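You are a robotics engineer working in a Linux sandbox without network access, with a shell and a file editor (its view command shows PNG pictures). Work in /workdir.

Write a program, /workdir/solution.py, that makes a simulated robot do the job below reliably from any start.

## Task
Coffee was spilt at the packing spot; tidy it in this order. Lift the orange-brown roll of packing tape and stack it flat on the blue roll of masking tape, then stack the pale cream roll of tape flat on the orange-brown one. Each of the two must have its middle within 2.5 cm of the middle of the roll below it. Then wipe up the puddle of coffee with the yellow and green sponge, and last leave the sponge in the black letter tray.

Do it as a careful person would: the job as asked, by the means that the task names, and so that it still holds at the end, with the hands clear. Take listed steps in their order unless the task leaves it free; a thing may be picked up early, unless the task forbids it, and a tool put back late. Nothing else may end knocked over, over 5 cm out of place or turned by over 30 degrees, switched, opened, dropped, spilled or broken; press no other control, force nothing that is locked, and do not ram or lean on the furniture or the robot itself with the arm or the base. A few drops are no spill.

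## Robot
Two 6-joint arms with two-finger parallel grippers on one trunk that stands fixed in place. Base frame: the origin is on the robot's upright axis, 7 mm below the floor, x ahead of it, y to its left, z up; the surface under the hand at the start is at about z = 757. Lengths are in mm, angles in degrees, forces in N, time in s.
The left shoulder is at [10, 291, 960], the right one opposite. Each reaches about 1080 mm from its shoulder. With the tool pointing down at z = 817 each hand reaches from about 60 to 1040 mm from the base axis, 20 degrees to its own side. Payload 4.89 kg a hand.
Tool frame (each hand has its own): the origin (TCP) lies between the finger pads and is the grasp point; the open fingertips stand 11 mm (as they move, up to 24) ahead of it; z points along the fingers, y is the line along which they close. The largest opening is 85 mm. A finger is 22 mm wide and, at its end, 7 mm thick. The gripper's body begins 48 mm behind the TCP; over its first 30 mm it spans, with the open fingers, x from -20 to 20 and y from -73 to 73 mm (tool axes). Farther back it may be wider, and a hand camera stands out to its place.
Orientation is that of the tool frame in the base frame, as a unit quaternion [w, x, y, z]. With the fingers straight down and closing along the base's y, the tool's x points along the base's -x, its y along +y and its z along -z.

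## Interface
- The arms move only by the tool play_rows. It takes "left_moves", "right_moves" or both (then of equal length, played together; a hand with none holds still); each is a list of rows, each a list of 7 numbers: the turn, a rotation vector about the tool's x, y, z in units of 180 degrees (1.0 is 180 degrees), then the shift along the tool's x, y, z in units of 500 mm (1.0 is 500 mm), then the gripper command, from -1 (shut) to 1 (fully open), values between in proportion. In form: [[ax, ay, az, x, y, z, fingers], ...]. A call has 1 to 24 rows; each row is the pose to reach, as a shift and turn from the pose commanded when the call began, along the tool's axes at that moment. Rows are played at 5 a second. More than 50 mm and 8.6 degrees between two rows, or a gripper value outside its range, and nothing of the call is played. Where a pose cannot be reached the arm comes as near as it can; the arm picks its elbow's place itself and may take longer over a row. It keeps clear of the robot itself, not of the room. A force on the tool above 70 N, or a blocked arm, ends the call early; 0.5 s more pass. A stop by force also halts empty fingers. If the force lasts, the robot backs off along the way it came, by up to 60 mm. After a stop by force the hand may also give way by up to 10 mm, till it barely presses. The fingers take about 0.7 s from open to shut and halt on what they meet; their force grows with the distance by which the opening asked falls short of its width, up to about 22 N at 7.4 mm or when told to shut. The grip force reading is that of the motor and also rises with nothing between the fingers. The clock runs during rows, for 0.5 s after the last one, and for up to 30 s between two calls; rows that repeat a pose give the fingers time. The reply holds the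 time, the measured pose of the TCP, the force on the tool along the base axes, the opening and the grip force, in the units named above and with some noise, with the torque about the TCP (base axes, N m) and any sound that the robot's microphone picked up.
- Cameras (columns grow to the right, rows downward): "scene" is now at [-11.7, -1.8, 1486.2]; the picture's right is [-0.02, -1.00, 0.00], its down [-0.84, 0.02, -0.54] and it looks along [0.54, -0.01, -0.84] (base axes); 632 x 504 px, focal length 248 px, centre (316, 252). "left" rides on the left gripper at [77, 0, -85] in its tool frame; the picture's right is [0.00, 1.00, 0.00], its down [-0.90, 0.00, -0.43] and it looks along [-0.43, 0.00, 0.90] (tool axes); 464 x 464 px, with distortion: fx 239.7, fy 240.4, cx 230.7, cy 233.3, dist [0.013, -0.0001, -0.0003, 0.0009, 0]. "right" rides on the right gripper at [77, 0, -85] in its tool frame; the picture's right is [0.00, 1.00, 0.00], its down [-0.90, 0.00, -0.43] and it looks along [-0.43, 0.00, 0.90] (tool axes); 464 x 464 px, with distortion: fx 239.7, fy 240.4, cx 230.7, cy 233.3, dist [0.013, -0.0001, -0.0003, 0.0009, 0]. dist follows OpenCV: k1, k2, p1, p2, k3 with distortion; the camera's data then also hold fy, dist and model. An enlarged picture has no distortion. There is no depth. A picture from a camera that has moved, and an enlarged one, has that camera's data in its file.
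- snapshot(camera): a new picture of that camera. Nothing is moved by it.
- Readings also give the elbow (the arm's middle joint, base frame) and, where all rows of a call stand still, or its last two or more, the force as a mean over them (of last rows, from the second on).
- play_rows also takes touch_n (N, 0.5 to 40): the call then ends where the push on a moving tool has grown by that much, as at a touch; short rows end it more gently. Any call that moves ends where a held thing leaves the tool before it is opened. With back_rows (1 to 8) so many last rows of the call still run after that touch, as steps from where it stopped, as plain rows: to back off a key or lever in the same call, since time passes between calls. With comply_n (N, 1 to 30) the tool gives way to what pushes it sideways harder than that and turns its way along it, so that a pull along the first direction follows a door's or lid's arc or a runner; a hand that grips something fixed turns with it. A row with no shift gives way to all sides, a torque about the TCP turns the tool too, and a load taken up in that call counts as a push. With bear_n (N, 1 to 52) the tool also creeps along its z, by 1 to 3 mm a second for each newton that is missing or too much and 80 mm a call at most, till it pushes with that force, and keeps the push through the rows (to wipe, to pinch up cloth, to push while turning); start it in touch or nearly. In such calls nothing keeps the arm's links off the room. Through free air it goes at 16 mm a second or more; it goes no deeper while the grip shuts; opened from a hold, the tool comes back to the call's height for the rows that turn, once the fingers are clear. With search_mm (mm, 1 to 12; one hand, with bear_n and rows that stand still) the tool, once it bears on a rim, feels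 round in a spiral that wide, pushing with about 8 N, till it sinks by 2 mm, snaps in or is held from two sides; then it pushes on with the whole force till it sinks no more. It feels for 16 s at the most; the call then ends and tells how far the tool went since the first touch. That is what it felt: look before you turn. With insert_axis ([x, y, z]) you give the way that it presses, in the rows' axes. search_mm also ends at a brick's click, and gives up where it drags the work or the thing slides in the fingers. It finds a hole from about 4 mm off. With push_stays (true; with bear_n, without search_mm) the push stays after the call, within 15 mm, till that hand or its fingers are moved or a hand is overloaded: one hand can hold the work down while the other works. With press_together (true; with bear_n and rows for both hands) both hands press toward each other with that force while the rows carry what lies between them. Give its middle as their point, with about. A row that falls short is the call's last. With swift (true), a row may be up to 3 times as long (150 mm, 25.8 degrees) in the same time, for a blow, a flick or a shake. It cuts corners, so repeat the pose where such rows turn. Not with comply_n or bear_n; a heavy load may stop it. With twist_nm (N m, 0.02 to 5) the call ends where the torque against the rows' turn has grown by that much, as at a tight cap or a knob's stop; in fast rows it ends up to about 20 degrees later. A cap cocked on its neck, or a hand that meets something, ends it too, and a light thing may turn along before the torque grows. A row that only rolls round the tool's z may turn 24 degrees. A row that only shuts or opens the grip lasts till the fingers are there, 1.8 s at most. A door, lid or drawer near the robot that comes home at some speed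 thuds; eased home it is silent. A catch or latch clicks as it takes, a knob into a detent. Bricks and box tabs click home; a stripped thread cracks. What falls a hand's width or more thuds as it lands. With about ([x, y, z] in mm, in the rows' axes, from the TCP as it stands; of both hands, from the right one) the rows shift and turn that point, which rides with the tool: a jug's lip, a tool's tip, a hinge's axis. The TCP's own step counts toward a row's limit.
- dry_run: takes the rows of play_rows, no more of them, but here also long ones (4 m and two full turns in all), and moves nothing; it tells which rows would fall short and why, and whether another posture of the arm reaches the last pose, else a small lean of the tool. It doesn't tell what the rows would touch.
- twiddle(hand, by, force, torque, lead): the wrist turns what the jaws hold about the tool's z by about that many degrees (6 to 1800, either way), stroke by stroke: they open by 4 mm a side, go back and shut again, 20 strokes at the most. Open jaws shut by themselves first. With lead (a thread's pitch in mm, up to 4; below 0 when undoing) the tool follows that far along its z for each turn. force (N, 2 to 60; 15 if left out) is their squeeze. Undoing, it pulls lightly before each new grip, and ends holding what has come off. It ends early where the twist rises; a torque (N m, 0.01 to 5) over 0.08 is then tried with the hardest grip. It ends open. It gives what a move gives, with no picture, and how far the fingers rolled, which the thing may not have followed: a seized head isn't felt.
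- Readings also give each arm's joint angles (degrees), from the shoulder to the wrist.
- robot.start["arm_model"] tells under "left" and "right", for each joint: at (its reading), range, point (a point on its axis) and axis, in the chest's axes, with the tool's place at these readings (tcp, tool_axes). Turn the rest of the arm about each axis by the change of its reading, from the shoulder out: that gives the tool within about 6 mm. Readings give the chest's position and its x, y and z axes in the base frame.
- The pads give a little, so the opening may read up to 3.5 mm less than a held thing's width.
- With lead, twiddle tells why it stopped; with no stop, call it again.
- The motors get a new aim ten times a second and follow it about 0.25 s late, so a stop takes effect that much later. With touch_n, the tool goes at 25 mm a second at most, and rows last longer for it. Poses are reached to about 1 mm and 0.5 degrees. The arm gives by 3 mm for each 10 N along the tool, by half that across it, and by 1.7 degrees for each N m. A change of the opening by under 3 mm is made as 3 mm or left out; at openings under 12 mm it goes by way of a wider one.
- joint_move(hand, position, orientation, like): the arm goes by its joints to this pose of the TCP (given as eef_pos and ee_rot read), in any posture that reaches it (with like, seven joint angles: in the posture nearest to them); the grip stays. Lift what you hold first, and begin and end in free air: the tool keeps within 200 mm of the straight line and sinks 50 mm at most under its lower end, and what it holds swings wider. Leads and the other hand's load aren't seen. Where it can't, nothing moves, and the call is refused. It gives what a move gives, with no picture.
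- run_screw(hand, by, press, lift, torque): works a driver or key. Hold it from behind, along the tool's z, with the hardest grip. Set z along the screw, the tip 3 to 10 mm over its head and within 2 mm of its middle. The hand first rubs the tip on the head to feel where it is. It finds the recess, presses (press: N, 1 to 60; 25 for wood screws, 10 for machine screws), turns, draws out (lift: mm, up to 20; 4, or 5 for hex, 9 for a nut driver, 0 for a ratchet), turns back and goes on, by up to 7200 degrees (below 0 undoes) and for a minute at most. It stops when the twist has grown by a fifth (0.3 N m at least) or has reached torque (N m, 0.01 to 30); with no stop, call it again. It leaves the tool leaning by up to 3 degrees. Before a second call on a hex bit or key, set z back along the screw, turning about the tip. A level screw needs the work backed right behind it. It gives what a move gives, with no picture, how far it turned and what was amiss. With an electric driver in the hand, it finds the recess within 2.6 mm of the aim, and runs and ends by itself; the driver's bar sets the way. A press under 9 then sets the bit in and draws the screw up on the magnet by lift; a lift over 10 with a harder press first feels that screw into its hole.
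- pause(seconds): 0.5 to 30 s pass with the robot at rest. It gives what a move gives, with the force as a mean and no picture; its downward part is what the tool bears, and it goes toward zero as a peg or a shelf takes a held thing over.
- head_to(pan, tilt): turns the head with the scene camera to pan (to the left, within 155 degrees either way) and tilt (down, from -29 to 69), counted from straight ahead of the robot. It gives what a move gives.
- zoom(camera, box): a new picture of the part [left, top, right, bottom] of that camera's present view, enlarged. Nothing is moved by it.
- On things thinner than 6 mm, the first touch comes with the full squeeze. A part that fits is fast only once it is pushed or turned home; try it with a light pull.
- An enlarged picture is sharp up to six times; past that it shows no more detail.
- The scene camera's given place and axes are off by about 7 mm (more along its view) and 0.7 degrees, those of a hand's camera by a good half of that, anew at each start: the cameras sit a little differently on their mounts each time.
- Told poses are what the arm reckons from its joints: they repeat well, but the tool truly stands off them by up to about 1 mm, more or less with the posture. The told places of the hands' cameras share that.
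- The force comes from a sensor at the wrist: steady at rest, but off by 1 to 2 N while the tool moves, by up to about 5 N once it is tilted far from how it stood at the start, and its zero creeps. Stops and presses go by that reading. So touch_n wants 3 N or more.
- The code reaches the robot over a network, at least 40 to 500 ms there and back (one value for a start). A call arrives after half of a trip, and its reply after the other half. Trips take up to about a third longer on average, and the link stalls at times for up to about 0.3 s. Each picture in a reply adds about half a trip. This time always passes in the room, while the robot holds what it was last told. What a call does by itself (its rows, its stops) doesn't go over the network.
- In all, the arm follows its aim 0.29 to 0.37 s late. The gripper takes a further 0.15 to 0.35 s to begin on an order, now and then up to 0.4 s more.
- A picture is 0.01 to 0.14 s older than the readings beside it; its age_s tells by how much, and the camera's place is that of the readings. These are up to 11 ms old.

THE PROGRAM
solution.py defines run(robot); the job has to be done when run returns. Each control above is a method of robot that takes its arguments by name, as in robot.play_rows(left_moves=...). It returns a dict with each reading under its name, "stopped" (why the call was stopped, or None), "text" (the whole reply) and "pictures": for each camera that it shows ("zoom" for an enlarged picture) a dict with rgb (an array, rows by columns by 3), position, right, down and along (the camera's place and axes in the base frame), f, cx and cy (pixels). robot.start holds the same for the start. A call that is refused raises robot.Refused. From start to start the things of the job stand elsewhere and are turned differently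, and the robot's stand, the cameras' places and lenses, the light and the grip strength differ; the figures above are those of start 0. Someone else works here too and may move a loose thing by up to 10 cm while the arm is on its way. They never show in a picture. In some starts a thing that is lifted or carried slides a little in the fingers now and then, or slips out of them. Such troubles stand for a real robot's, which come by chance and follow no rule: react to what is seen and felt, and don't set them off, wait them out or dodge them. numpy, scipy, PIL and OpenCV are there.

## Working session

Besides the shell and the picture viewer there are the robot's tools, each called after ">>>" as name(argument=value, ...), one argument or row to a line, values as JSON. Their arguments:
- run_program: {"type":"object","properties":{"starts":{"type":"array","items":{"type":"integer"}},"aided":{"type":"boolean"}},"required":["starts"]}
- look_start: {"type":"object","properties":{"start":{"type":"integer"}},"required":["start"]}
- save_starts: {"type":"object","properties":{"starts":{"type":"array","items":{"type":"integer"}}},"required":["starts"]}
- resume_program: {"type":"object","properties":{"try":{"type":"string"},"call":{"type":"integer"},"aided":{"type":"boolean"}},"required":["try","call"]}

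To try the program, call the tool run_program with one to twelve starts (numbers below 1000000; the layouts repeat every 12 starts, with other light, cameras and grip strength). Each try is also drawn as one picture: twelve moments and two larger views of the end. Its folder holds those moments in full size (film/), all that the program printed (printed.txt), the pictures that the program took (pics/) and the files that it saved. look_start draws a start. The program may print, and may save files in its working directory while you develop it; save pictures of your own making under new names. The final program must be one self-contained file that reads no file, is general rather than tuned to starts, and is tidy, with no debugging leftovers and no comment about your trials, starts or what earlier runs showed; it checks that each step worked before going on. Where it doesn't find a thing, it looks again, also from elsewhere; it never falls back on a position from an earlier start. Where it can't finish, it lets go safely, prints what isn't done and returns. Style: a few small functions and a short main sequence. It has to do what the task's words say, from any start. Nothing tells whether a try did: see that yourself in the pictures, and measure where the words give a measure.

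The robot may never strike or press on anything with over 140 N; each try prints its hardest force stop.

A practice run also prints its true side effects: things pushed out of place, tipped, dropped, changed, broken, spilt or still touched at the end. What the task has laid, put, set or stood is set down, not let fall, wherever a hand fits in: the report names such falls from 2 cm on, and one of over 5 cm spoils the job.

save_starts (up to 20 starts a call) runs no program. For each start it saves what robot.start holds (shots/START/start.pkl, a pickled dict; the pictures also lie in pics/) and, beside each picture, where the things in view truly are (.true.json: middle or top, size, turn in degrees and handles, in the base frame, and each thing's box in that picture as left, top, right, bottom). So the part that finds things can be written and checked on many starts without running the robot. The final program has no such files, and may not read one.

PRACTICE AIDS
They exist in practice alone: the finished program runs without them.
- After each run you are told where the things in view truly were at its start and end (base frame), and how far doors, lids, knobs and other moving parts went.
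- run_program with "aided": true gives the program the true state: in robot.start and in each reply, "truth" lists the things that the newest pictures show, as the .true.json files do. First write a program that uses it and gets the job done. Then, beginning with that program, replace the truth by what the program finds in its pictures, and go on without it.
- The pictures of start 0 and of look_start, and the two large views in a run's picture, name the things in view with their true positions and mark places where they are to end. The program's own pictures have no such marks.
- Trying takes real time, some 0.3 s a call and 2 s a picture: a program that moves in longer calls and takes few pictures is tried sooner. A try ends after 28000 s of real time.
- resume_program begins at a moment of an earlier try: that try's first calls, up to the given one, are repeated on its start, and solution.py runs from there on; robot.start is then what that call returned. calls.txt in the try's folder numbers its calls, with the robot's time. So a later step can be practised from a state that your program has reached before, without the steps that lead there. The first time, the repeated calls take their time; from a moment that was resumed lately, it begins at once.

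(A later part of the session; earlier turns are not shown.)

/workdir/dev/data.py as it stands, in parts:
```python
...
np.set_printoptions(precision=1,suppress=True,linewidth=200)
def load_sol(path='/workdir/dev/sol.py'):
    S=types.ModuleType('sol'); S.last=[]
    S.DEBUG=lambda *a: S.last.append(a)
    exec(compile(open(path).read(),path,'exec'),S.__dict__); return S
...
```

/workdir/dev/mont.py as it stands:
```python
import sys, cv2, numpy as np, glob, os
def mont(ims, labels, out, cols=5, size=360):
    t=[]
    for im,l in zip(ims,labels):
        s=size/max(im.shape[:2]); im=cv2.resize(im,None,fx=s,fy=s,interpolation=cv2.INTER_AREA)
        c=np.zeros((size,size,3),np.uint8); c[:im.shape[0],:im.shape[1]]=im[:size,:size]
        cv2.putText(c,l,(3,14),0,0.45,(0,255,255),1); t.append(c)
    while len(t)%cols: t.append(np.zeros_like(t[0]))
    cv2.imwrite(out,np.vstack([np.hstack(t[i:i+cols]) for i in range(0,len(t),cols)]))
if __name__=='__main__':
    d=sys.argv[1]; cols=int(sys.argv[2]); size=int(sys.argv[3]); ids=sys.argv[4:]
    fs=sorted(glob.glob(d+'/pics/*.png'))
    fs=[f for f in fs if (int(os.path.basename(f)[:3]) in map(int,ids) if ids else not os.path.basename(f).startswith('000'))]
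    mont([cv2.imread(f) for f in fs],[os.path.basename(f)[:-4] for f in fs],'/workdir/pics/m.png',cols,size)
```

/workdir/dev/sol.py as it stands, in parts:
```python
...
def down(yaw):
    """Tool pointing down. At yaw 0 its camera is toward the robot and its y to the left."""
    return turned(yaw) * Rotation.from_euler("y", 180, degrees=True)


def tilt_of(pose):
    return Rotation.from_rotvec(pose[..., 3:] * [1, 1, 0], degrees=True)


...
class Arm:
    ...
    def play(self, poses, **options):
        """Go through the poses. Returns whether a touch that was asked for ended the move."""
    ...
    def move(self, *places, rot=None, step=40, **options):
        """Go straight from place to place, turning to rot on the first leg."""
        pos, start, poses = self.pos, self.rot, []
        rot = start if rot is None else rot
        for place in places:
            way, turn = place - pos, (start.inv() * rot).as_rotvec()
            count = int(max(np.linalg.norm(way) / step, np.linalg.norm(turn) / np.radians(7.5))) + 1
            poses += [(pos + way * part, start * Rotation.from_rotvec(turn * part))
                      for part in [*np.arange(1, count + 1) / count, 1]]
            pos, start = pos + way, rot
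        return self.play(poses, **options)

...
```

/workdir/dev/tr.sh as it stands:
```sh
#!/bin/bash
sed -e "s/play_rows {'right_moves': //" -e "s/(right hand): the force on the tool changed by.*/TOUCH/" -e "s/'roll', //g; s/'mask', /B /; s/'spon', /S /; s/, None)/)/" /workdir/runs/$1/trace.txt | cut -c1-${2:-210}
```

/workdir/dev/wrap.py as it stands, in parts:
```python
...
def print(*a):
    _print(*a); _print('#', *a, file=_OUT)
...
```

```bash
cd /workdir; python3 - <<'EOF'
s=open('dev/sol.py').read()
a=s.index("        pos, start, poses = self.pos, self.rot, []"); b=s.index("        return self.play(poses, **options)")
s=s[:a]+'''        pos, angles, poses = self.pos, wrist_angles(self.rot), []
        for place in places:
            way, turn = place - pos, wrist_angles(self.rot if rot is None else rot) - angles
            count = int(max(np.linalg.norm(way) / step, np.abs(turn).sum() / 7.5)) + 1
            poses += [(pos + way * part, Rotation.from_euler("zyx", angles + turn * part, degrees=True) * down(0))
                      for part in [*np.arange(1, count + 1) / count, 1]]
            pos, angles = pos + way, angles + turn
'''+s[b:]
s=s.replace('''def tilt_of(pose):''','''def wrist_angles(rot):
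    """Yaw and two leans of the tool. Blending these never turns the wrist through its stop."""
    return (rot * down(0).inv()).as_euler("zyx", degrees=True)


def tilt_of(pose):''')
open('dev/sol.py','w').write(s)
EOF
cat dev/sol.py dev/wrap.py > solution.py
cat > dev/held.py <<'EOF'
import sys; sys.path.insert(0,'/workdir/dev'); from data import *
from scipy.spatial.transform import Rotation as R
for run in sorted(glob.glob('/workdir/runs/'+sys.argv[1]+'*')):
    out=[]; moved=[]; prev={}
    for n,p,T,tcp in pickle.load(open(run+'/log.pkl','rb')):
        if not T or tcp is None: continue
        rot=R.from_quat(np.roll(tcp[1],-1))
        for t in T:
            d=rot.inv().apply(np.array(t['centre'])-tcp[0])
            if t['name'][:4]=='roll' and 9<tcp[2]<24 and np.linalg.norm(d-[0,44,10])<35 and (np.linalg.norm(d-[0,44,11])>4 or t['tilt']>2): out.append(f"{n}:R{d.round()}t{t['tilt']}")
            if t['name'][:4]=='spon' and tcp[2]<60 and np.linalg.norm(d)<50 and np.linalg.norm(d-[0,0,18])>4: out.append(f"{n}:S{d.round()}")
    print(run[-12:],*out)
EOF
python3 dev/held.py 006
```

```text
/006_start10
/006_start11
/006_start12
/006_start13 80:R[ 1. 44. 10.]t7 82:R[ 1. 44. 10.]t7 84:R[-1. 43.  8.]t4 85:R[-1. 43.  8.]t4
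s/006_start2
s/006_start3 62:R[-1. 44. 16.]t5 64:R[-1. 44. 15.]t5 66:R[-1. 44. 15.]t0 67:R[-1. 44. 15.]t0
s/006_start4
s/006_start5
s/006_start6
s/006_start7
s/006_start8
s/006_start9
```

>>> run_program(
  starts=[7,8,11,12,14,15,16,17,18,19,20,21],
  aided=true,
)

```text
start 7: the program ran to its end; ended at 204 s after 110 calls; force stops 0; side effects: none; picture: runs/007_start7/film.png
truly, at the start (base frame, mm): roll of packing tape middle [516.0, -99.0, 768.0], turned -13.0 degrees; masking tape middle [767.0, 17.0, 756.0], turned -55.0 degrees; roll of packing tape middle [591.0, 75.0, 768.0], turned 162.0 degrees; sponge middle [656.0, -189.0, 760.0]; docket tray middle [559.0, 350.0, 776.0], turned 5.0 degrees; docket middle [648.0, -365.0, 744.0], turned -81.0 degrees; 13 by 6 by 4 cm bundled parcel middle [731.0, 455.0, 766.0], turned -57.0 degrees; 10 by 8 by 4 cm soft parcel middle [818.0, 310.0, 762.0], turned -49.0 degrees; docket middle [663.0, -525.0, 744.0], turned -88.0 degrees; rubber stamp middle [857.0, -346.0, 782.0], turned -85.0 degrees; 9 by 9 by 4 cm bundled parcel middle [874.0, 232.0, 769.0], turned -8.0 degrees; 11 by 7 by 5 cm bundled parcel middle [788.0, 526.0, 772.0], turned -138.0 degrees; 9 by 7 by 4 cm soft parcel middle [894.0, 379.0, 777.0], turned -18.0 degrees; 11 by 7 by 3 cm soft parcel middle [834.0, 491.0, 757.0], turned -128.0 degrees; 10 by 3 by 7 cm boxed parcel middle [759.0, 586.0, 776.0], turned -155.0 degrees; 15 by 10 by 3 cm soft parcel middle [917.0, 308.0, 759.0], turned -75.0 degrees
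truly, at the end (base frame, mm): roll of packing tape middle [765.0, 18.0, 793.0], turned -105.0 degrees; masking tape middle [767.0, 17.0, 756.0], turned -55.0 degrees; roll of packing tape middle [765.0, 17.0, 841.0], turned 132.0 degrees; sponge middle [543.0, 321.0, 764.0]; docket tray middle [559.0, 350.0, 776.0], turned 5.0 degrees; docket middle [663.0, -525.0, 744.0], turned -88.0 degrees; marker pen middle [646.0, -677.0, 753.0], turned -10.0 degrees; docket middle [648.0, -365.0, 744.0], turned -81.0 degrees; marker pen middle [661.0, -735.0, 753.0], turned 11.0 degrees
truly, parts that move: top drawer slides from 0 (shut) to 315 (open) mm: 0 at the start, 0 to 0 on the way, 0 at the end
Done: measure the table
Done: stack the orange-brown roll
Done: stack the cream roll
Setback: the fingers missed the sponge
Done: wipe up the coffee
Done: leave the sponge in the tray
cpu 5

start 8: the program ran to its end; ended at 181 s after 98 calls; force stops 0; side effects: none; picture: runs/007_start8/film.png
truly, at the start (base frame, mm): roll of packing tape middle [592.0, -237.0, 774.0], turned -94.0 degrees; masking tape middle [766.0, -217.0, 763.0], turned 67.0 degrees; roll of packing tape middle [505.0, -44.0, 774.0], turned -2.0 degrees; sponge middle [633.0, -401.0, 767.0]; docket tray middle [590.0, 226.0, 783.0], turned 173.0 degrees; docket middle [580.0, -528.0, 751.0], turned -91.0 degrees; rubber stamp middle [789.0, -545.0, 788.0], turned -95.0 degrees; docket middle [567.0, -687.0, 751.0], turned -98.0 degrees; ink pad middle [809.0, -677.0, 758.0], turned -95.0 degrees; marker pen middle [526.0, -835.0, 759.0], turned -20.0 degrees; 13 by 6 by 4 cm bundled parcel middle [799.0, 266.0, 772.0], turned -66.0 degrees; 10 by 8 by 4 cm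 soft parcel middle [861.0, 109.0, 768.0], turned -59.0 degrees
truly, at the end (base frame, mm): roll of packing tape middle [766.0, -216.0, 799.0], turned -122.0 degrees; masking tape middle [766.0, -217.0, 763.0], turned 67.0 degrees; roll of packing tape middle [765.0, -217.0, 847.0], turned -76.0 degrees; sponge middle [539.0, 219.0, 771.0]; docket tray middle [590.0, 226.0, 783.0], turned 173.0 degrees; docket middle [580.0, -528.0, 751.0], turned -91.0 degrees; docket middle [567.0, -687.0, 751.0], turned -98.0 degrees; marker pen middle [526.0, -835.0, 759.0], turned -20.0 degrees; rubber stamp middle [789.0, -545.0, 788.0], turned -95.0 degrees
truly, parts that move: top drawer slides from 0 (shut) to 315 (open) mm: 0 at the start, 0 to 0 on the way, 0 at the end
Done: measure the table
Done: stack the orange-brown roll
Done: stack the cream roll
Done: wipe up the coffee
Done: leave the sponge in the tray
cpu 5

start 11: the program ran to its end; ended at 194 s after 99 calls; force stops 0; side effects: none; picture: runs/007_start11/film.png
truly, at the start (base frame, mm): roll of packing tape middle [551.0, -156.0, 781.0], turned 93.0 degrees; masking tape middle [716.0, -79.0, 769.0], turned -93.0 degrees; roll of packing tape middle [484.0, -10.0, 781.0], turned 69.0 degrees; sponge middle [602.0, -300.0, 773.0]; docket tray middle [527.0, 273.0, 789.0], turned 4.0 degrees; docket middle [603.0, -444.0, 757.0], turned -82.0 degrees; docket middle [614.0, -603.0, 757.0], turned -89.0 degrees; rubber stamp middle [813.0, -429.0, 795.0], turned -86.0 degrees; 10 by 8 by 4 cm soft parcel middle [786.0, 228.0, 775.0], turned -50.0 degrees; 9 by 9 by 4 cm bundled parcel middle [840.0, 149.0, 782.0], turned -9.0 degrees; 13 by 6 by 4 cm bundled parcel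 middle [701.0, 374.0, 779.0], turned -58.0 degrees; ink pad middle [851.0, -557.0, 765.0], turned -86.0 degrees; 10 by 6 by 3 cm soft parcel middle [870.0, 52.0, 771.0], turned -20.0 degrees
truly, at the end (base frame, mm): roll of packing tape middle [717.0, -78.0, 806.0], turned 63.0 degrees; masking tape middle [716.0, -79.0, 769.0], turned -93.0 degrees; roll of packing tape middle [718.0, -78.0, 854.0], turned 8.0 degrees; sponge middle [537.0, 287.0, 777.0]; docket tray middle [527.0, 273.0, 789.0], turned 4.0 degrees; docket middle [614.0, -603.0, 757.0], turned -89.0 degrees; docket middle [603.0, -444.0, 757.0], turned -82.0 degrees; marker pen middle [595.0, -755.0, 766.0], turned -11.0 degrees; marker pen middle [609.0, -814.0, 766.0], turned 10.0 degrees; 10 by 3 by 7 cm boxed parcel middle [732.0, 505.0, 789.0], turned -156.0 degrees
truly, parts that move: top drawer slides from 0 (shut) to 315 (open) mm: 0 at the start, 0 to 0 on the way, 0 at the end
Done: measure the table
Done: stack the orange-brown roll
Done: stack the cream roll
Done: wipe up the coffee
Done: leave the sponge in the tray
cpu 5

start 12: the program ran to its end; ended at 177 s after 96 calls; force stops 0; side effects: none; picture: runs/007_start12/film.png
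truly, at the start (base frame, mm): roll of packing tape middle [540.0, -152.0, 782.0], turned -101.0 degrees; masking tape middle [785.0, -135.0, 770.0], turned 45.0 degrees; roll of packing tape middle [576.0, -8.0, 782.0], turned 69.0 degrees; sponge middle [514.0, -373.0, 774.0]; docket tray middle [638.0, 267.0, 790.0], turned -3.0 degrees; docket middle [626.0, -454.0, 758.0], turned -89.0 degrees; rubber stamp middle [835.0, -464.0, 796.0], turned -93.0 degrees; 13 by 6 by 4 cm bundled parcel middle [823.0, 346.0, 780.0], turned -65.0 degrees; docket middle [617.0, -613.0, 758.0], turned -96.0 degrees; 10 by 8 by 4 cm soft parcel middle [889.0, 191.0, 776.0], turned -57.0 degrees; 9 by 9 by 4 cm bundled parcel middle [933.0, 106.0, 783.0], turned -16.0 degrees
truly, at the end (base frame, mm): roll of packing tape middle [786.0, -135.0, 807.0], turned -116.0 degrees; masking tape middle [785.0, -135.0, 770.0], turned 45.0 degrees; roll of packing tape middle [786.0, -136.0, 855.0], turned 40.0 degrees; sponge middle [631.0, 254.0, 778.0]; docket tray middle [638.0, 267.0, 790.0], turned -3.0 degrees; docket middle [617.0, -613.0, 758.0], turned -96.0 degrees; docket middle [626.0, -454.0, 758.0], turned -89.0 degrees; marker pen middle [580.0, -762.0, 767.0], turned -18.0 degrees; marker pen middle [587.0, -822.0, 767.0], turned 3.0 degrees
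truly, parts that move: top drawer slides from 0 (shut) to 315 (open) mm: 0 at the start, 0 to 0 on the way, 0 at the end
Done: measure the table
Done: stack the orange-brown roll
Done: stack the cream roll
Done: wipe up the coffee
Done: leave the sponge in the tray
cpu 5

start 14: the program ran to its end; ended at 203 s after 98 calls; force stops 0; side effects: none; picture: runs/007_start14/film.png
truly, at the start (base frame, mm): roll of packing tape middle [542.0, -242.0, 764.0], turned -30.0 degrees; masking tape middle [774.0, -109.0, 753.0], turned -136.0 degrees; roll of packing tape middle [518.0, -53.0, 764.0], turned -106.0 degrees; sponge middle [463.0, -380.0, 756.0]; docket tray middle [533.0, 266.0, 773.0], turned 3.0 degrees; docket middle [592.0, -452.0, 740.0], turned -83.0 degrees; 10 by 8 by 4 cm soft parcel middle [791.0, 215.0, 758.0], turned -52.0 degrees; 9 by 9 by 4 cm bundled parcel middle [843.0, 135.0, 766.0], turned -10.0 degrees; rubber stamp middle [802.0, -442.0, 778.0], turned -87.0 degrees; 10 by 6 by 3 cm soft parcel middle [871.0, 37.0, 754.0], turned -22.0 degrees; docket middle [599.0, -612.0, 740.0], turned -90.0 degrees; 13 by 6 by 4 cm bundled parcel middle [710.0, 364.0, 762.0], turned -59.0 degrees
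truly, at the end (base frame, mm): roll of packing tape middle [774.0, -109.0, 789.0], turned -61.0 degrees; masking tape middle [774.0, -109.0, 753.0], turned -136.0 degrees; roll of packing tape middle [773.0, -110.0, 837.0], turned -136.0 degrees; sponge middle [543.0, 280.0, 760.0]; docket tray middle [533.0, 266.0, 773.0], turned 3.0 degrees; docket middle [599.0, -612.0, 740.0], turned -90.0 degrees; docket middle [592.0, -452.0, 740.0], turned -83.0 degrees; marker pen middle [576.0, -763.0, 749.0], turned -12.0 degrees; marker pen middle [589.0, -822.0, 749.0], turned 9.0 degrees
truly, parts that move: top drawer slides from 0 (shut) to 315 (open) mm: 0 at the start, 0 to 0 on the way, 0 at the end
Done: measure the table
Done: stack the orange-brown roll
Done: stack the cream roll
Done: wipe up the coffee
Done: leave the sponge in the tray
cpu 5

start 15: the program ran to its end; ended at 252 s after 115 calls; force stops 0; side effects: none; picture: runs/007_start15/film.png
truly, at the start (base frame, mm): roll of packing tape middle [495.0, -90.0, 772.0], turned 47.0 degrees; masking tape middle [703.0, 77.0, 760.0], turned -176.0 degrees; roll of packing tape middle [519.0, 55.0, 772.0], turned 175.0 degrees; sponge middle [538.0, -258.0, 764.0]; docket tray middle [541.0, 402.0, 780.0], turned -176.0 degrees; docket middle [597.0, -396.0, 748.0], turned -85.0 degrees; rubber stamp middle [807.0, -394.0, 786.0], turned -89.0 degrees; docket middle [599.0, -556.0, 748.0], turned -92.0 degrees; 13 by 6 by 4 cm bundled parcel middle [744.0, 414.0, 770.0], turned -61.0 degrees; 10 by 8 by 4 cm soft parcel middle [820.0, 263.0, 766.0], turned -54.0 degrees; ink pad middle [838.0, -524.0, 756.0], turned -89.0 degrees
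truly, at the end (base frame, mm): roll of packing tape middle [685.0, 59.0, 797.0], turned 6.0 degrees; masking tape middle [703.0, 76.0, 760.0], turned -174.0 degrees; roll of packing tape middle [703.0, 77.0, 845.0], turned 129.0 degrees; sponge middle [518.0, 335.0, 768.0]; docket tray middle [541.0, 402.0, 780.0], turned -176.0 degrees; docket middle [599.0, -556.0, 748.0], turned -92.0 degrees; marker pen middle [571.0, -707.0, 757.0], turned -14.0 degrees; docket middle [597.0, -396.0, 748.0], turned -85.0 degrees; marker pen middle [581.0, -766.0, 757.0], turned 7.0 degrees; stapler arm middle [634.0, -846.0, 789.0], turned to -0.0 degrees (shut 0.0, open 9.0)
truly, parts that move: stapler arm turns from 0 (shut) to 9 (open) degrees: -0 at the start, -0 to -0 on the way, -0 at the end; top drawer slides from 0 (shut) to 315 (open) mm: 0 at the start, 0 to 0 on the way, 0 at the end
Done: measure the table
Done: stack the orange-brown roll
Done: stack the cream roll
Done: wipe up the coffee
Setback: the tray is not to be seen
Done: leave the sponge in the tray
cpu 6

start 16: the program ran to its end; ended at 202 s after 112 calls; force stops 0; side effects: none; picture: runs/007_start16/film.png
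truly, at the start (base frame, mm): roll of packing tape middle [651.0, -182.0, 781.0], turned 104.0 degrees; masking tape middle [849.0, -136.0, 770.0], turned 108.0 degrees; roll of packing tape middle [668.0, -6.0, 781.0], turned -97.0 degrees; sponge middle [617.0, -324.0, 773.0]; docket tray middle [629.0, 248.0, 790.0], turned 2.0 degrees; 13 by 6 by 4 cm bundled parcel middle [806.0, 344.0, 779.0], turned -60.0 degrees; 10 by 8 by 4 cm soft parcel middle [886.0, 195.0, 775.0], turned -52.0 degrees; docket middle [684.0, -471.0, 757.0], turned -84.0 degrees; 9 by 9 by 4 cm bundled parcel middle [938.0, 115.0, 783.0], turned -11.0 degrees; 9 by 7 by 4 cm soft parcel middle [965.0, 261.0, 790.0], turned -20.0 degrees; 11 by 7 by 5 cm bundled parcel middle [866.0, 413.0, 786.0], turned -141.0 degrees; 15 by 10 by 3 cm soft parcel middle [985.0, 189.0, 772.0], turned -78.0 degrees; 11 by 7 by 3 cm soft parcel middle [911.0, 375.0, 770.0], turned -130.0 degrees; 10 by 6 by 3 cm soft parcel middle [966.0, 17.0, 771.0], turned -22.0 degrees; 10 by 3 by 7 cm boxed parcel middle [841.0, 474.0, 790.0], turned -157.0 degrees; docket middle [690.0, -630.0, 757.0], turned -91.0 degrees
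truly, at the end (base frame, mm): roll of packing tape middle [849.0, -136.0, 806.0], turned 75.0 degrees; masking tape middle [849.0, -136.0, 770.0], turned 108.0 degrees; roll of packing tape middle [848.0, -135.0, 854.0], turned -126.0 degrees; sponge middle [634.0, 254.0, 777.0]; docket tray middle [629.0, 248.0, 790.0], turned 2.0 degrees; docket middle [684.0, -471.0, 757.0], turned -84.0 degrees; docket middle [690.0, -630.0, 757.0], turned -91.0 degrees; marker pen middle [666.0, -782.0, 766.0], turned -13.0 degrees
truly, parts that move: top drawer slides from 0 (shut) to 315 (open) mm: 0 at the start, 0 to 0 on the way, 0 at the end
Done: measure the table
Setback: the orange-brown roll is no longer where it was
Done: stack the orange-brown roll
Done: stack the cream roll
Done: wipe up the coffee
Done: leave the sponge in the tray
cpu 5

start 17: the program ran to its end; ended at 206 s after 102 calls; force stops 0; side effects: none; picture: runs/007_start17/film.png
truly, at the start (base frame, mm): roll of packing tape middle [666.0, -139.0, 774.0], turned 171.0 degrees; masking tape middle [799.0, -72.0, 762.0], turned -79.0 degrees; roll of packing tape middle [543.0, -4.0, 774.0], turned 179.0 degrees; sponge middle [727.0, -279.0, 766.0]; docket tray middle [592.0, 294.0, 782.0], turned 7.0 degrees; docket middle [704.0, -417.0, 750.0], turned -79.0 degrees; docket middle [723.0, -576.0, 750.0], turned -86.0 degrees; rubber stamp middle [912.0, -392.0, 788.0], turned -83.0 degrees; 13 by 6 by 4 cm bundled parcel middle [761.0, 405.0, 772.0], turned -55.0 degrees; 10 by 8 by 4 cm soft parcel middle [852.0, 263.0, 768.0], turned -48.0 degrees; marker pen middle [711.0, -729.0, 759.0], turned -8.0 degrees; 9 by 9 by 4 cm bundled parcel middle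 [910.0, 187.0, 775.0], turned -6.0 degrees; ink pad middle [957.0, -517.0, 758.0], turned -83.0 degrees
truly, at the end (base frame, mm): roll of packing tape middle [799.0, -72.0, 799.0], turned 142.0 degrees; masking tape middle [799.0, -72.0, 762.0], turned -79.0 degrees; roll of packing tape middle [799.0, -72.0, 847.0], turned 118.0 degrees; sponge middle [579.0, 292.0, 770.0]; docket tray middle [592.0, 294.0, 782.0], turned 7.0 degrees; docket middle [723.0, -576.0, 750.0], turned -86.0 degrees; docket middle [704.0, -417.0, 750.0], turned -79.0 degrees; marker pen middle [711.0, -729.0, 759.0], turned -8.0 degrees
truly, parts that move: top drawer slides from 0 (shut) to 315 (open) mm: 0 at the start, 0 to 0 on the way, 0 at the end; second drawer slides from 0 (shut) to 315 (open) mm: 0 at the start, 0 to 0 on the way, 0 at the end
Done: measure the table
Done: stack the orange-brown roll
Done: stack the cream roll
Done: wipe up the coffee
Done: leave the sponge in the tray
cpu 5

start 18: the program ran to its end; ended at 184 s after 101 calls; force stops 0; side effects: none; picture: runs/007_start18/film.png
truly, at the start (base frame, mm): roll of packing tape middle [665.0, -115.0, 781.0], turned 9.0 degrees; masking tape middle [854.0, -73.0, 770.0], turned -144.0 degrees; roll of packing tape middle [589.0, 18.0, 781.0], turned 167.0 degrees; sponge middle [580.0, -301.0, 774.0]; docket tray middle [613.0, 304.0, 790.0], turned 5.0 degrees; docket middle [698.0, -412.0, 758.0], turned -81.0 degrees; docket middle [712.0, -571.0, 758.0], turned -88.0 degrees; rubber stamp middle [908.0, -394.0, 795.0], turned -85.0 degrees; 10 by 8 by 4 cm soft parcel middle [872.0, 262.0, 775.0], turned -50.0 degrees; 13 by 6 by 4 cm bundled parcel middle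 [786.0, 408.0, 779.0], turned -57.0 degrees; ink pad middle [948.0, -521.0, 765.0], turned -85.0 degrees; 9 by 9 by 4 cm bundled parcel middle [927.0, 184.0, 783.0], turned -8.0 degrees
truly, at the end (base frame, mm): roll of packing tape middle [854.0, -74.0, 806.0], turned -22.0 degrees; masking tape middle [854.0, -73.0, 770.0], turned -144.0 degrees; roll of packing tape middle [854.0, -75.0, 854.0], turned 122.0 degrees; sponge middle [584.0, 291.0, 778.0]; docket tray middle [613.0, 304.0, 790.0], turned 5.0 degrees; docket middle [712.0, -571.0, 758.0], turned -88.0 degrees; docket middle [698.0, -412.0, 758.0], turned -81.0 degrees; marker pen middle [694.0, -723.0, 766.0], turned -10.0 degrees
truly, parts that move: top drawer slides from 0 (shut) to 315 (open) mm: 0 at the start, 0 to 0 on the way, 0 at the end
Done: measure the table
Done: stack the orange-brown roll
Done: stack the cream roll
Done: wipe up the coffee
Done: leave the sponge in the tray
cpu 5

start 19: the program ran to its end; ended at 222 s after 110 calls; force stops 0; side effects: none; picture: runs/007_start19/film.png
truly, at the start (base frame, mm): roll of packing tape middle [516.0, -99.0, 764.0], turned -13.0 degrees; masking tape middle [767.0, 17.0, 753.0], turned -55.0 degrees; roll of packing tape middle [591.0, 76.0, 764.0], turned 162.0 degrees; sponge middle [656.0, -189.0, 756.0]; docket tray middle [559.0, 350.0, 773.0], turned 5.0 degrees; docket middle [648.0, -365.0, 740.0], turned -81.0 degrees; rubber stamp middle [858.0, -346.0, 778.0], turned -85.0 degrees; docket middle [663.0, -524.0, 740.0], turned -88.0 degrees; ink pad middle [899.0, -473.0, 748.0], turned -85.0 degrees; 10 by 8 by 4 cm soft parcel middle [818.0, 310.0, 758.0], turned -49.0 degrees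; 9 by 9 by 4 cm bundled parcel middle [874.0, 232.0, 766.0], turned -8.0 degrees; 10 by 6 by 3 cm soft parcel middle [906.0, 135.0, 754.0], turned -19.0 degrees; 13 by 6 by 4 cm bundled parcel middle [731.0, 455.0, 762.0], turned -57.0 degrees; marker pen middle [646.0, -676.0, 749.0], turned -10.0 degrees; 9 by 7 by 4 cm soft parcel middle [894.0, 380.0, 773.0], turned -18.0 degrees; 15 by 10 by 3 cm soft parcel middle [917.0, 308.0, 755.0], turned -75.0 degrees
truly, at the end (base frame, mm): roll of packing tape middle [766.0, 18.0, 789.0], turned -45.0 degrees; masking tape middle [767.0, 17.0, 753.0], turned -55.0 degrees; roll of packing tape middle [765.0, 18.0, 837.0], turned 133.0 degrees; sponge middle [538.0, 324.0, 760.0]; docket tray middle [559.0, 350.0, 773.0], turned 5.0 degrees; docket middle [663.0, -524.0, 740.0], turned -88.0 degrees; marker pen middle [646.0, -676.0, 749.0], turned -10.0 degrees; docket middle [648.0, -365.0, 740.0], turned -81.0 degrees; marker pen middle [662.0, -735.0, 749.0], turned 11.0 degrees
truly, parts that move: top drawer slides from 0 (shut) to 315 (open) mm: 0 at the start, 0 to 0 on the way, 0 at the end
Done: measure the table
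Done: stack the orange-brown roll
Setback: the cream roll is no longer where it was
Done: stack the cream roll
Done: wipe up the coffee
Done: leave the sponge in the tray
cpu 5

start 20: the program ran to its end; ended at 215 s after 98 calls; force stops 0; side effects: none; picture: runs/007_start20/film.png
truly, at the start (base frame, mm): roll of packing tape middle [592.0, -237.0, 780.0], turned -94.0 degrees; masking tape middle [766.0, -217.0, 768.0], turned 67.0 degrees; roll of packing tape middle [505.0, -44.0, 780.0], turned -2.0 degrees; sponge middle [633.0, -401.0, 772.0]; docket tray middle [590.0, 226.0, 788.0], turned 173.0 degrees; docket middle [580.0, -528.0, 756.0], turned -91.0 degrees; rubber stamp middle [789.0, -545.0, 794.0], turned -95.0 degrees; 13 by 6 by 4 cm bundled parcel middle [799.0, 266.0, 778.0], turned -66.0 degrees; 10 by 8 by 4 cm soft parcel middle [861.0, 109.0, 774.0], turned -59.0 degrees; docket middle [567.0, -687.0, 756.0], turned -98.0 degrees; 9 by 9 by 4 cm bundled parcel middle [903.0, 23.0, 781.0], turned -18.0 degrees; 11 by 7 by 5 cm bundled parcel middle [867.0, 327.0, 784.0], turned -148.0 degrees; ink pad middle [809.0, -677.0, 764.0], turned -95.0 degrees; 9 by 7 by 4 cm soft parcel middle [947.0, 165.0, 789.0], turned -27.0 degrees; 11 by 7 by 3 cm soft parcel middle [907.0, 285.0, 769.0], turned -137.0 degrees; 10 by 3 by 7 cm boxed parcel middle [849.0, 391.0, 788.0], turned -164.0 degrees
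truly, at the end (base frame, mm): roll of packing tape middle [766.0, -216.0, 805.0], turned -123.0 degrees; masking tape middle [766.0, -217.0, 768.0], turned 67.0 degrees; roll of packing tape middle [766.0, -214.0, 853.0], turned -36.0 degrees; sponge middle [537.0, 212.0, 776.0]; docket tray middle [590.0, 226.0, 788.0], turned 173.0 degrees; docket middle [580.0, -528.0, 756.0], turned -91.0 degrees; docket middle [567.0, -687.0, 756.0], turned -98.0 degrees; marker pen middle [526.0, -835.0, 765.0], turned -20.0 degrees; rubber stamp middle [789.0, -545.0, 794.0], turned -95.0 degrees
truly, parts that move: top drawer slides from 0 (shut) to 315 (open) mm: 0 at the start, 0 to 0 on the way, 0 at the end
Done: measure the table
Done: stack the orange-brown roll
Done: stack the cream roll
Done: wipe up the coffee
Done: leave the sponge in the tray
cpu 5

start 21: the program ran to its end; ended at 176 s after 96 calls; force stops 0; side effects: none; picture: runs/007_start21/film.png
truly, at the start (base frame, mm): roll of packing tape middle [556.0, -69.0, 776.0], turned 146.0 degrees; masking tape middle [754.0, 76.0, 764.0], turned -175.0 degrees; roll of packing tape middle [552.0, 73.0, 776.0], turned -86.0 degrees; sponge middle [671.0, -223.0, 768.0]; docket tray middle [588.0, 354.0, 784.0], turned 5.0 degrees; docket middle [671.0, -361.0, 752.0], turned -81.0 degrees; rubber stamp middle [881.0, -344.0, 790.0], turned -85.0 degrees; 13 by 6 by 4 cm bundled parcel middle [761.0, 458.0, 774.0], turned -57.0 degrees; 10 by 8 by 4 cm soft parcel middle [847.0, 312.0, 770.0], turned -50.0 degrees; docket middle [684.0, -521.0, 752.0], turned -88.0 degrees; 9 by 9 by 4 cm bundled parcel middle [902.0, 234.0, 777.0], turned -8.0 degrees; ink pad middle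 [921.0, -471.0, 760.0], turned -85.0 degrees
truly, at the end (base frame, mm): roll of packing tape middle [754.0, 76.0, 801.0], turned 113.0 degrees; masking tape middle [754.0, 76.0, 764.0], turned -175.0 degrees; roll of packing tape middle [752.0, 79.0, 849.0], turned 158.0 degrees; sponge middle [571.0, 296.0, 772.0]; docket tray middle [588.0, 354.0, 784.0], turned 5.0 degrees; docket middle [684.0, -521.0, 752.0], turned -88.0 degrees; marker pen middle [666.0, -673.0, 761.0], turned -10.0 degrees; docket middle [671.0, -361.0, 752.0], turned -81.0 degrees; marker pen middle [681.0, -732.0, 761.0], turned 11.0 degrees
truly, parts that move: top drawer slides from 0 (shut) to 315 (open) mm: 0 at the start, 0 to 0 on the way, 0 at the end
Done: measure the table
Done: stack the orange-brown roll
Done: stack the cream roll
Done: wipe up the coffee
Done: leave the sponge in the tray
cpu 5
```

```bash
cd /workdir; python3 dev/held.py 007; dev/tr.sh 007_start15 150 | grep -B7 -A12 "tray is not"; echo; dev/tr.sh 007_start7 150| grep -B7 -A5 Setback;  for s in 16 19; do dev/tr.sh 007_start$s 150| grep -B5 Setback; done
```

```text
/007_start11
/007_start12
/007_start14
/007_start15 53:R[ 1. 43. 12.]t6 55:R[-0. 43. 10.]t5
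/007_start16
/007_start17
/007_start18
/007_start19 30:R[-0. 43. 16.]t1 32:R[-0. 43. 15.]t0 34:R[ 0. 43. 16.]t0 35:R[ 0. 43. 16.]t0
/007_start20
/007_start21 53:R[-0. 43. 15.]t10 55:R[ 1. 43. 14.]t10 57:R[ 0. 44. 15.]t9 58:R[ 0. 44. 15.]t9
s/007_start7 32:R[ 0. 43. 17.]t0 34:R[ 0. 43. 16.]t0 35:R[ 0. 43. 16.]t0
s/007_start8
85 zoom scene pic 32 [(685, 59, 797, 0), (B 703, 76, 760, 0), (703, 77, 845, 0), (S 511, -74, 796)]
   find cream [695.7  79.  870.6   0.    0.    1.5] q=1.12 err [-7.3  2.   1.6]
   dbg coffee 0 (765.7340087890625, -213.25062561035156) 57.481201171875 gap 185.67747102284898
# Done: wipe up the coffee
86 8} 179.9 [512.0, -21.5, 817.1] w 45.2 g 5.8 F [-0.6, 0.3, -0.2] []
87 zoom scene pic 33 [(685, 59, 797, 0), (B 703, 76, 760, 0), (703, 77, 845, 0), (S 511, -22, 796)]
   find black [545.6 393.4 779.6   0.    0.    1.4] q=0.27 err [ 4.6 -8.6 -0.4]
# Setback: the tray is not to be seen
88 6} 182.9 [511.6, -21.8, 938.1] w 45.2 g 6.2 F [0.7, 0.3, -0.1] []
89 19} 187.7 [536.5, -256.6, 797.8] w 45.2 g 6.3 F [0.1, 0.0, 0.7] []
90 10, 'touch_n': 4.5} 190.2 [537.2, -256.7, 781.8] w 45.5 g 6.8 F [-0.3, 0.2, 3.1] ["stopped in row 8 TOUCH
91 2} 192.1 [537.0, -256.7, 781.6] w 73.7 g 0.1 F [-0.4, 0.3, 0.5] []
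92 4} 193.9 [536.7, -256.5, 836.6] w 73.7 g 0.2 F [-0.5, 0.4, -0.2] []
93 zoom scene pic 34 [(685, 59, 797, 0), (B 703, 76, 760, 0), (703, 77, 845, 0), (S 537, -257, 764)]
   find green [ 538.3 -255.4  779.6    0.     0.   113.5] q=0.78 err [ 1.3  1.6 -0.4]
94 4} 196.8 [536.3, -256.6, 922.6] w 73.7 g 0.0 F [-0.1, 0.9, -0.3] []
95 23} 202.3 [571.7, -313.8, 922.4] w 73.1 g 0.0 F [0.3, 0.4, 0.4] []
96 5} 204.3 [573.8, -315.6, 922.6] w 73.7 g 0.1 F [-0.5, 0.9, 0.2] []
97 snapshot right pic 35 [(685, 59, 797, 0), (B 703, 76, 760, 0), (703, 77, 845, 0), (S 537, -257, 764)]
   find green [ 536.6 -255.9  790.8    0.     0.   113. ] q=1.00 err [-0.4  1.1 10.8]

   find green [ 654.9 -188.3  790.1    0.     0.   110.8] q=1.00 err [-1.1  0.7 14.1]
69 23} 113.1 [655.2, -188.6, 918.2] w 85.3 g 0.0 F [0.2, -0.8, 0.1] []
70 6} 115.0 [654.8, -188.4, 824.3] w 85.3 g 0.1 F [0.9, 0.4, 0.4] []
71 snapshot right pic 29 [(765, 18, 793, 0), (B 767, 17, 756, 0), (765, 17, 841, 0), (S 656, -189, 760)]
   find green [ 656.7 -192.8  784.1    0.     0.   110.6] q=1.00 err [ 0.7 -3.8  8.1]
72 12, 'touch_n': 6} 118.4 [654.9, -187.9, 773.5] w 85.3 g 0.1 F [0.1, -0.1, 0.5] []
73 2} 121.3 [655.4, -187.8, 776.3] w 37.6 g 10.9 F [0.5, -1.2, 6.3] []
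# Setback: the fingers missed the sponge
74 2} 123.1 [655.0, -187.7, 773.4] w 66.4 g 0.0 F [0.1, -0.2, 0.3] []
75 4} 124.7 [654.6, -187.7, 828.5] w 66.4 g 0.1 F [0.9, 0.2, -0.4] []
76 4} 126.2 [654.6, -187.6, 918.4] w 66.4 g 0.1 F [0.3, -0.7, -0.8] []
77 18} 130.6 [450.7, -540.3, 1050.7] w 66.4 g 0.0 F [1.0, -0.1, -0.8] []
78 zoom scene pic 30 [(765, 18, 793, 0), (B 767, 17, 756, 0), (765, 17, 841, 0), (S 655, -189, 760)]
24 9} 49.1 [686.2, -242.8, 931.3] w 0.0 g 21.0 F [-0.2, -0.2, 0.6] []
25 snapshot right pic 10 [(651, -182, 781, 0), (B 849, -136, 770, 0), (668, -6, 781, 0), (S 617, -324, 773)]
   find orange [ 650.4 -181.8  803.7    0.3   -1.8    4.5] q=1.07 err [-0.6  0.2 -1.3]
26 8} 51.9 [611.7, -203.8, 840.0] w 46.5 g 0.0 F [-0.7, 0.7, 0.5] []
27 snapshot right pic 11 [(600, -119, 781, 0), (B 849, -136, 770, 0), (668, -6, 781, 0), (S 617, -324, 773)]
# Setback: the orange-brown roll is no longer where it was
45 9} 83.6 [626.2, 15.4, 915.0] w 42.9 g 0.0 F [0.5, 0.3, 0.6] []
46 snapshot right pic 19 [(766, 18, 789, 0), (B 767, 17, 753, 0), (591, 76, 764, 0), (S 656, -189, 756)]
   find cream [589.2  75.3 791.1  -1.6  -8.   -1.6] q=0.88 err [-1.8 -0.7  3.1]
47 8} 86.7 [545.5, 53.6, 822.0] w 46.0 g 0.0 F [-0.2, -0.4, 0.4] []
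48 snapshot right pic 20 [(766, 18, 789, 0), (B 767, 17, 753, 0), (548, 105, 764, 0), (S 656, -189, 756)]
# Setback: the cream roll is no longer where it was
```

```bash
cd /workdir; python3 dev/mont.py runs/007_start15 4 480 $(ls runs/007_start15/pics/*.png | tail -10 | head -8 | xargs -n1 basename | cut -c1-3 | sed 's/^0*//')
```

```text
(no output)
```

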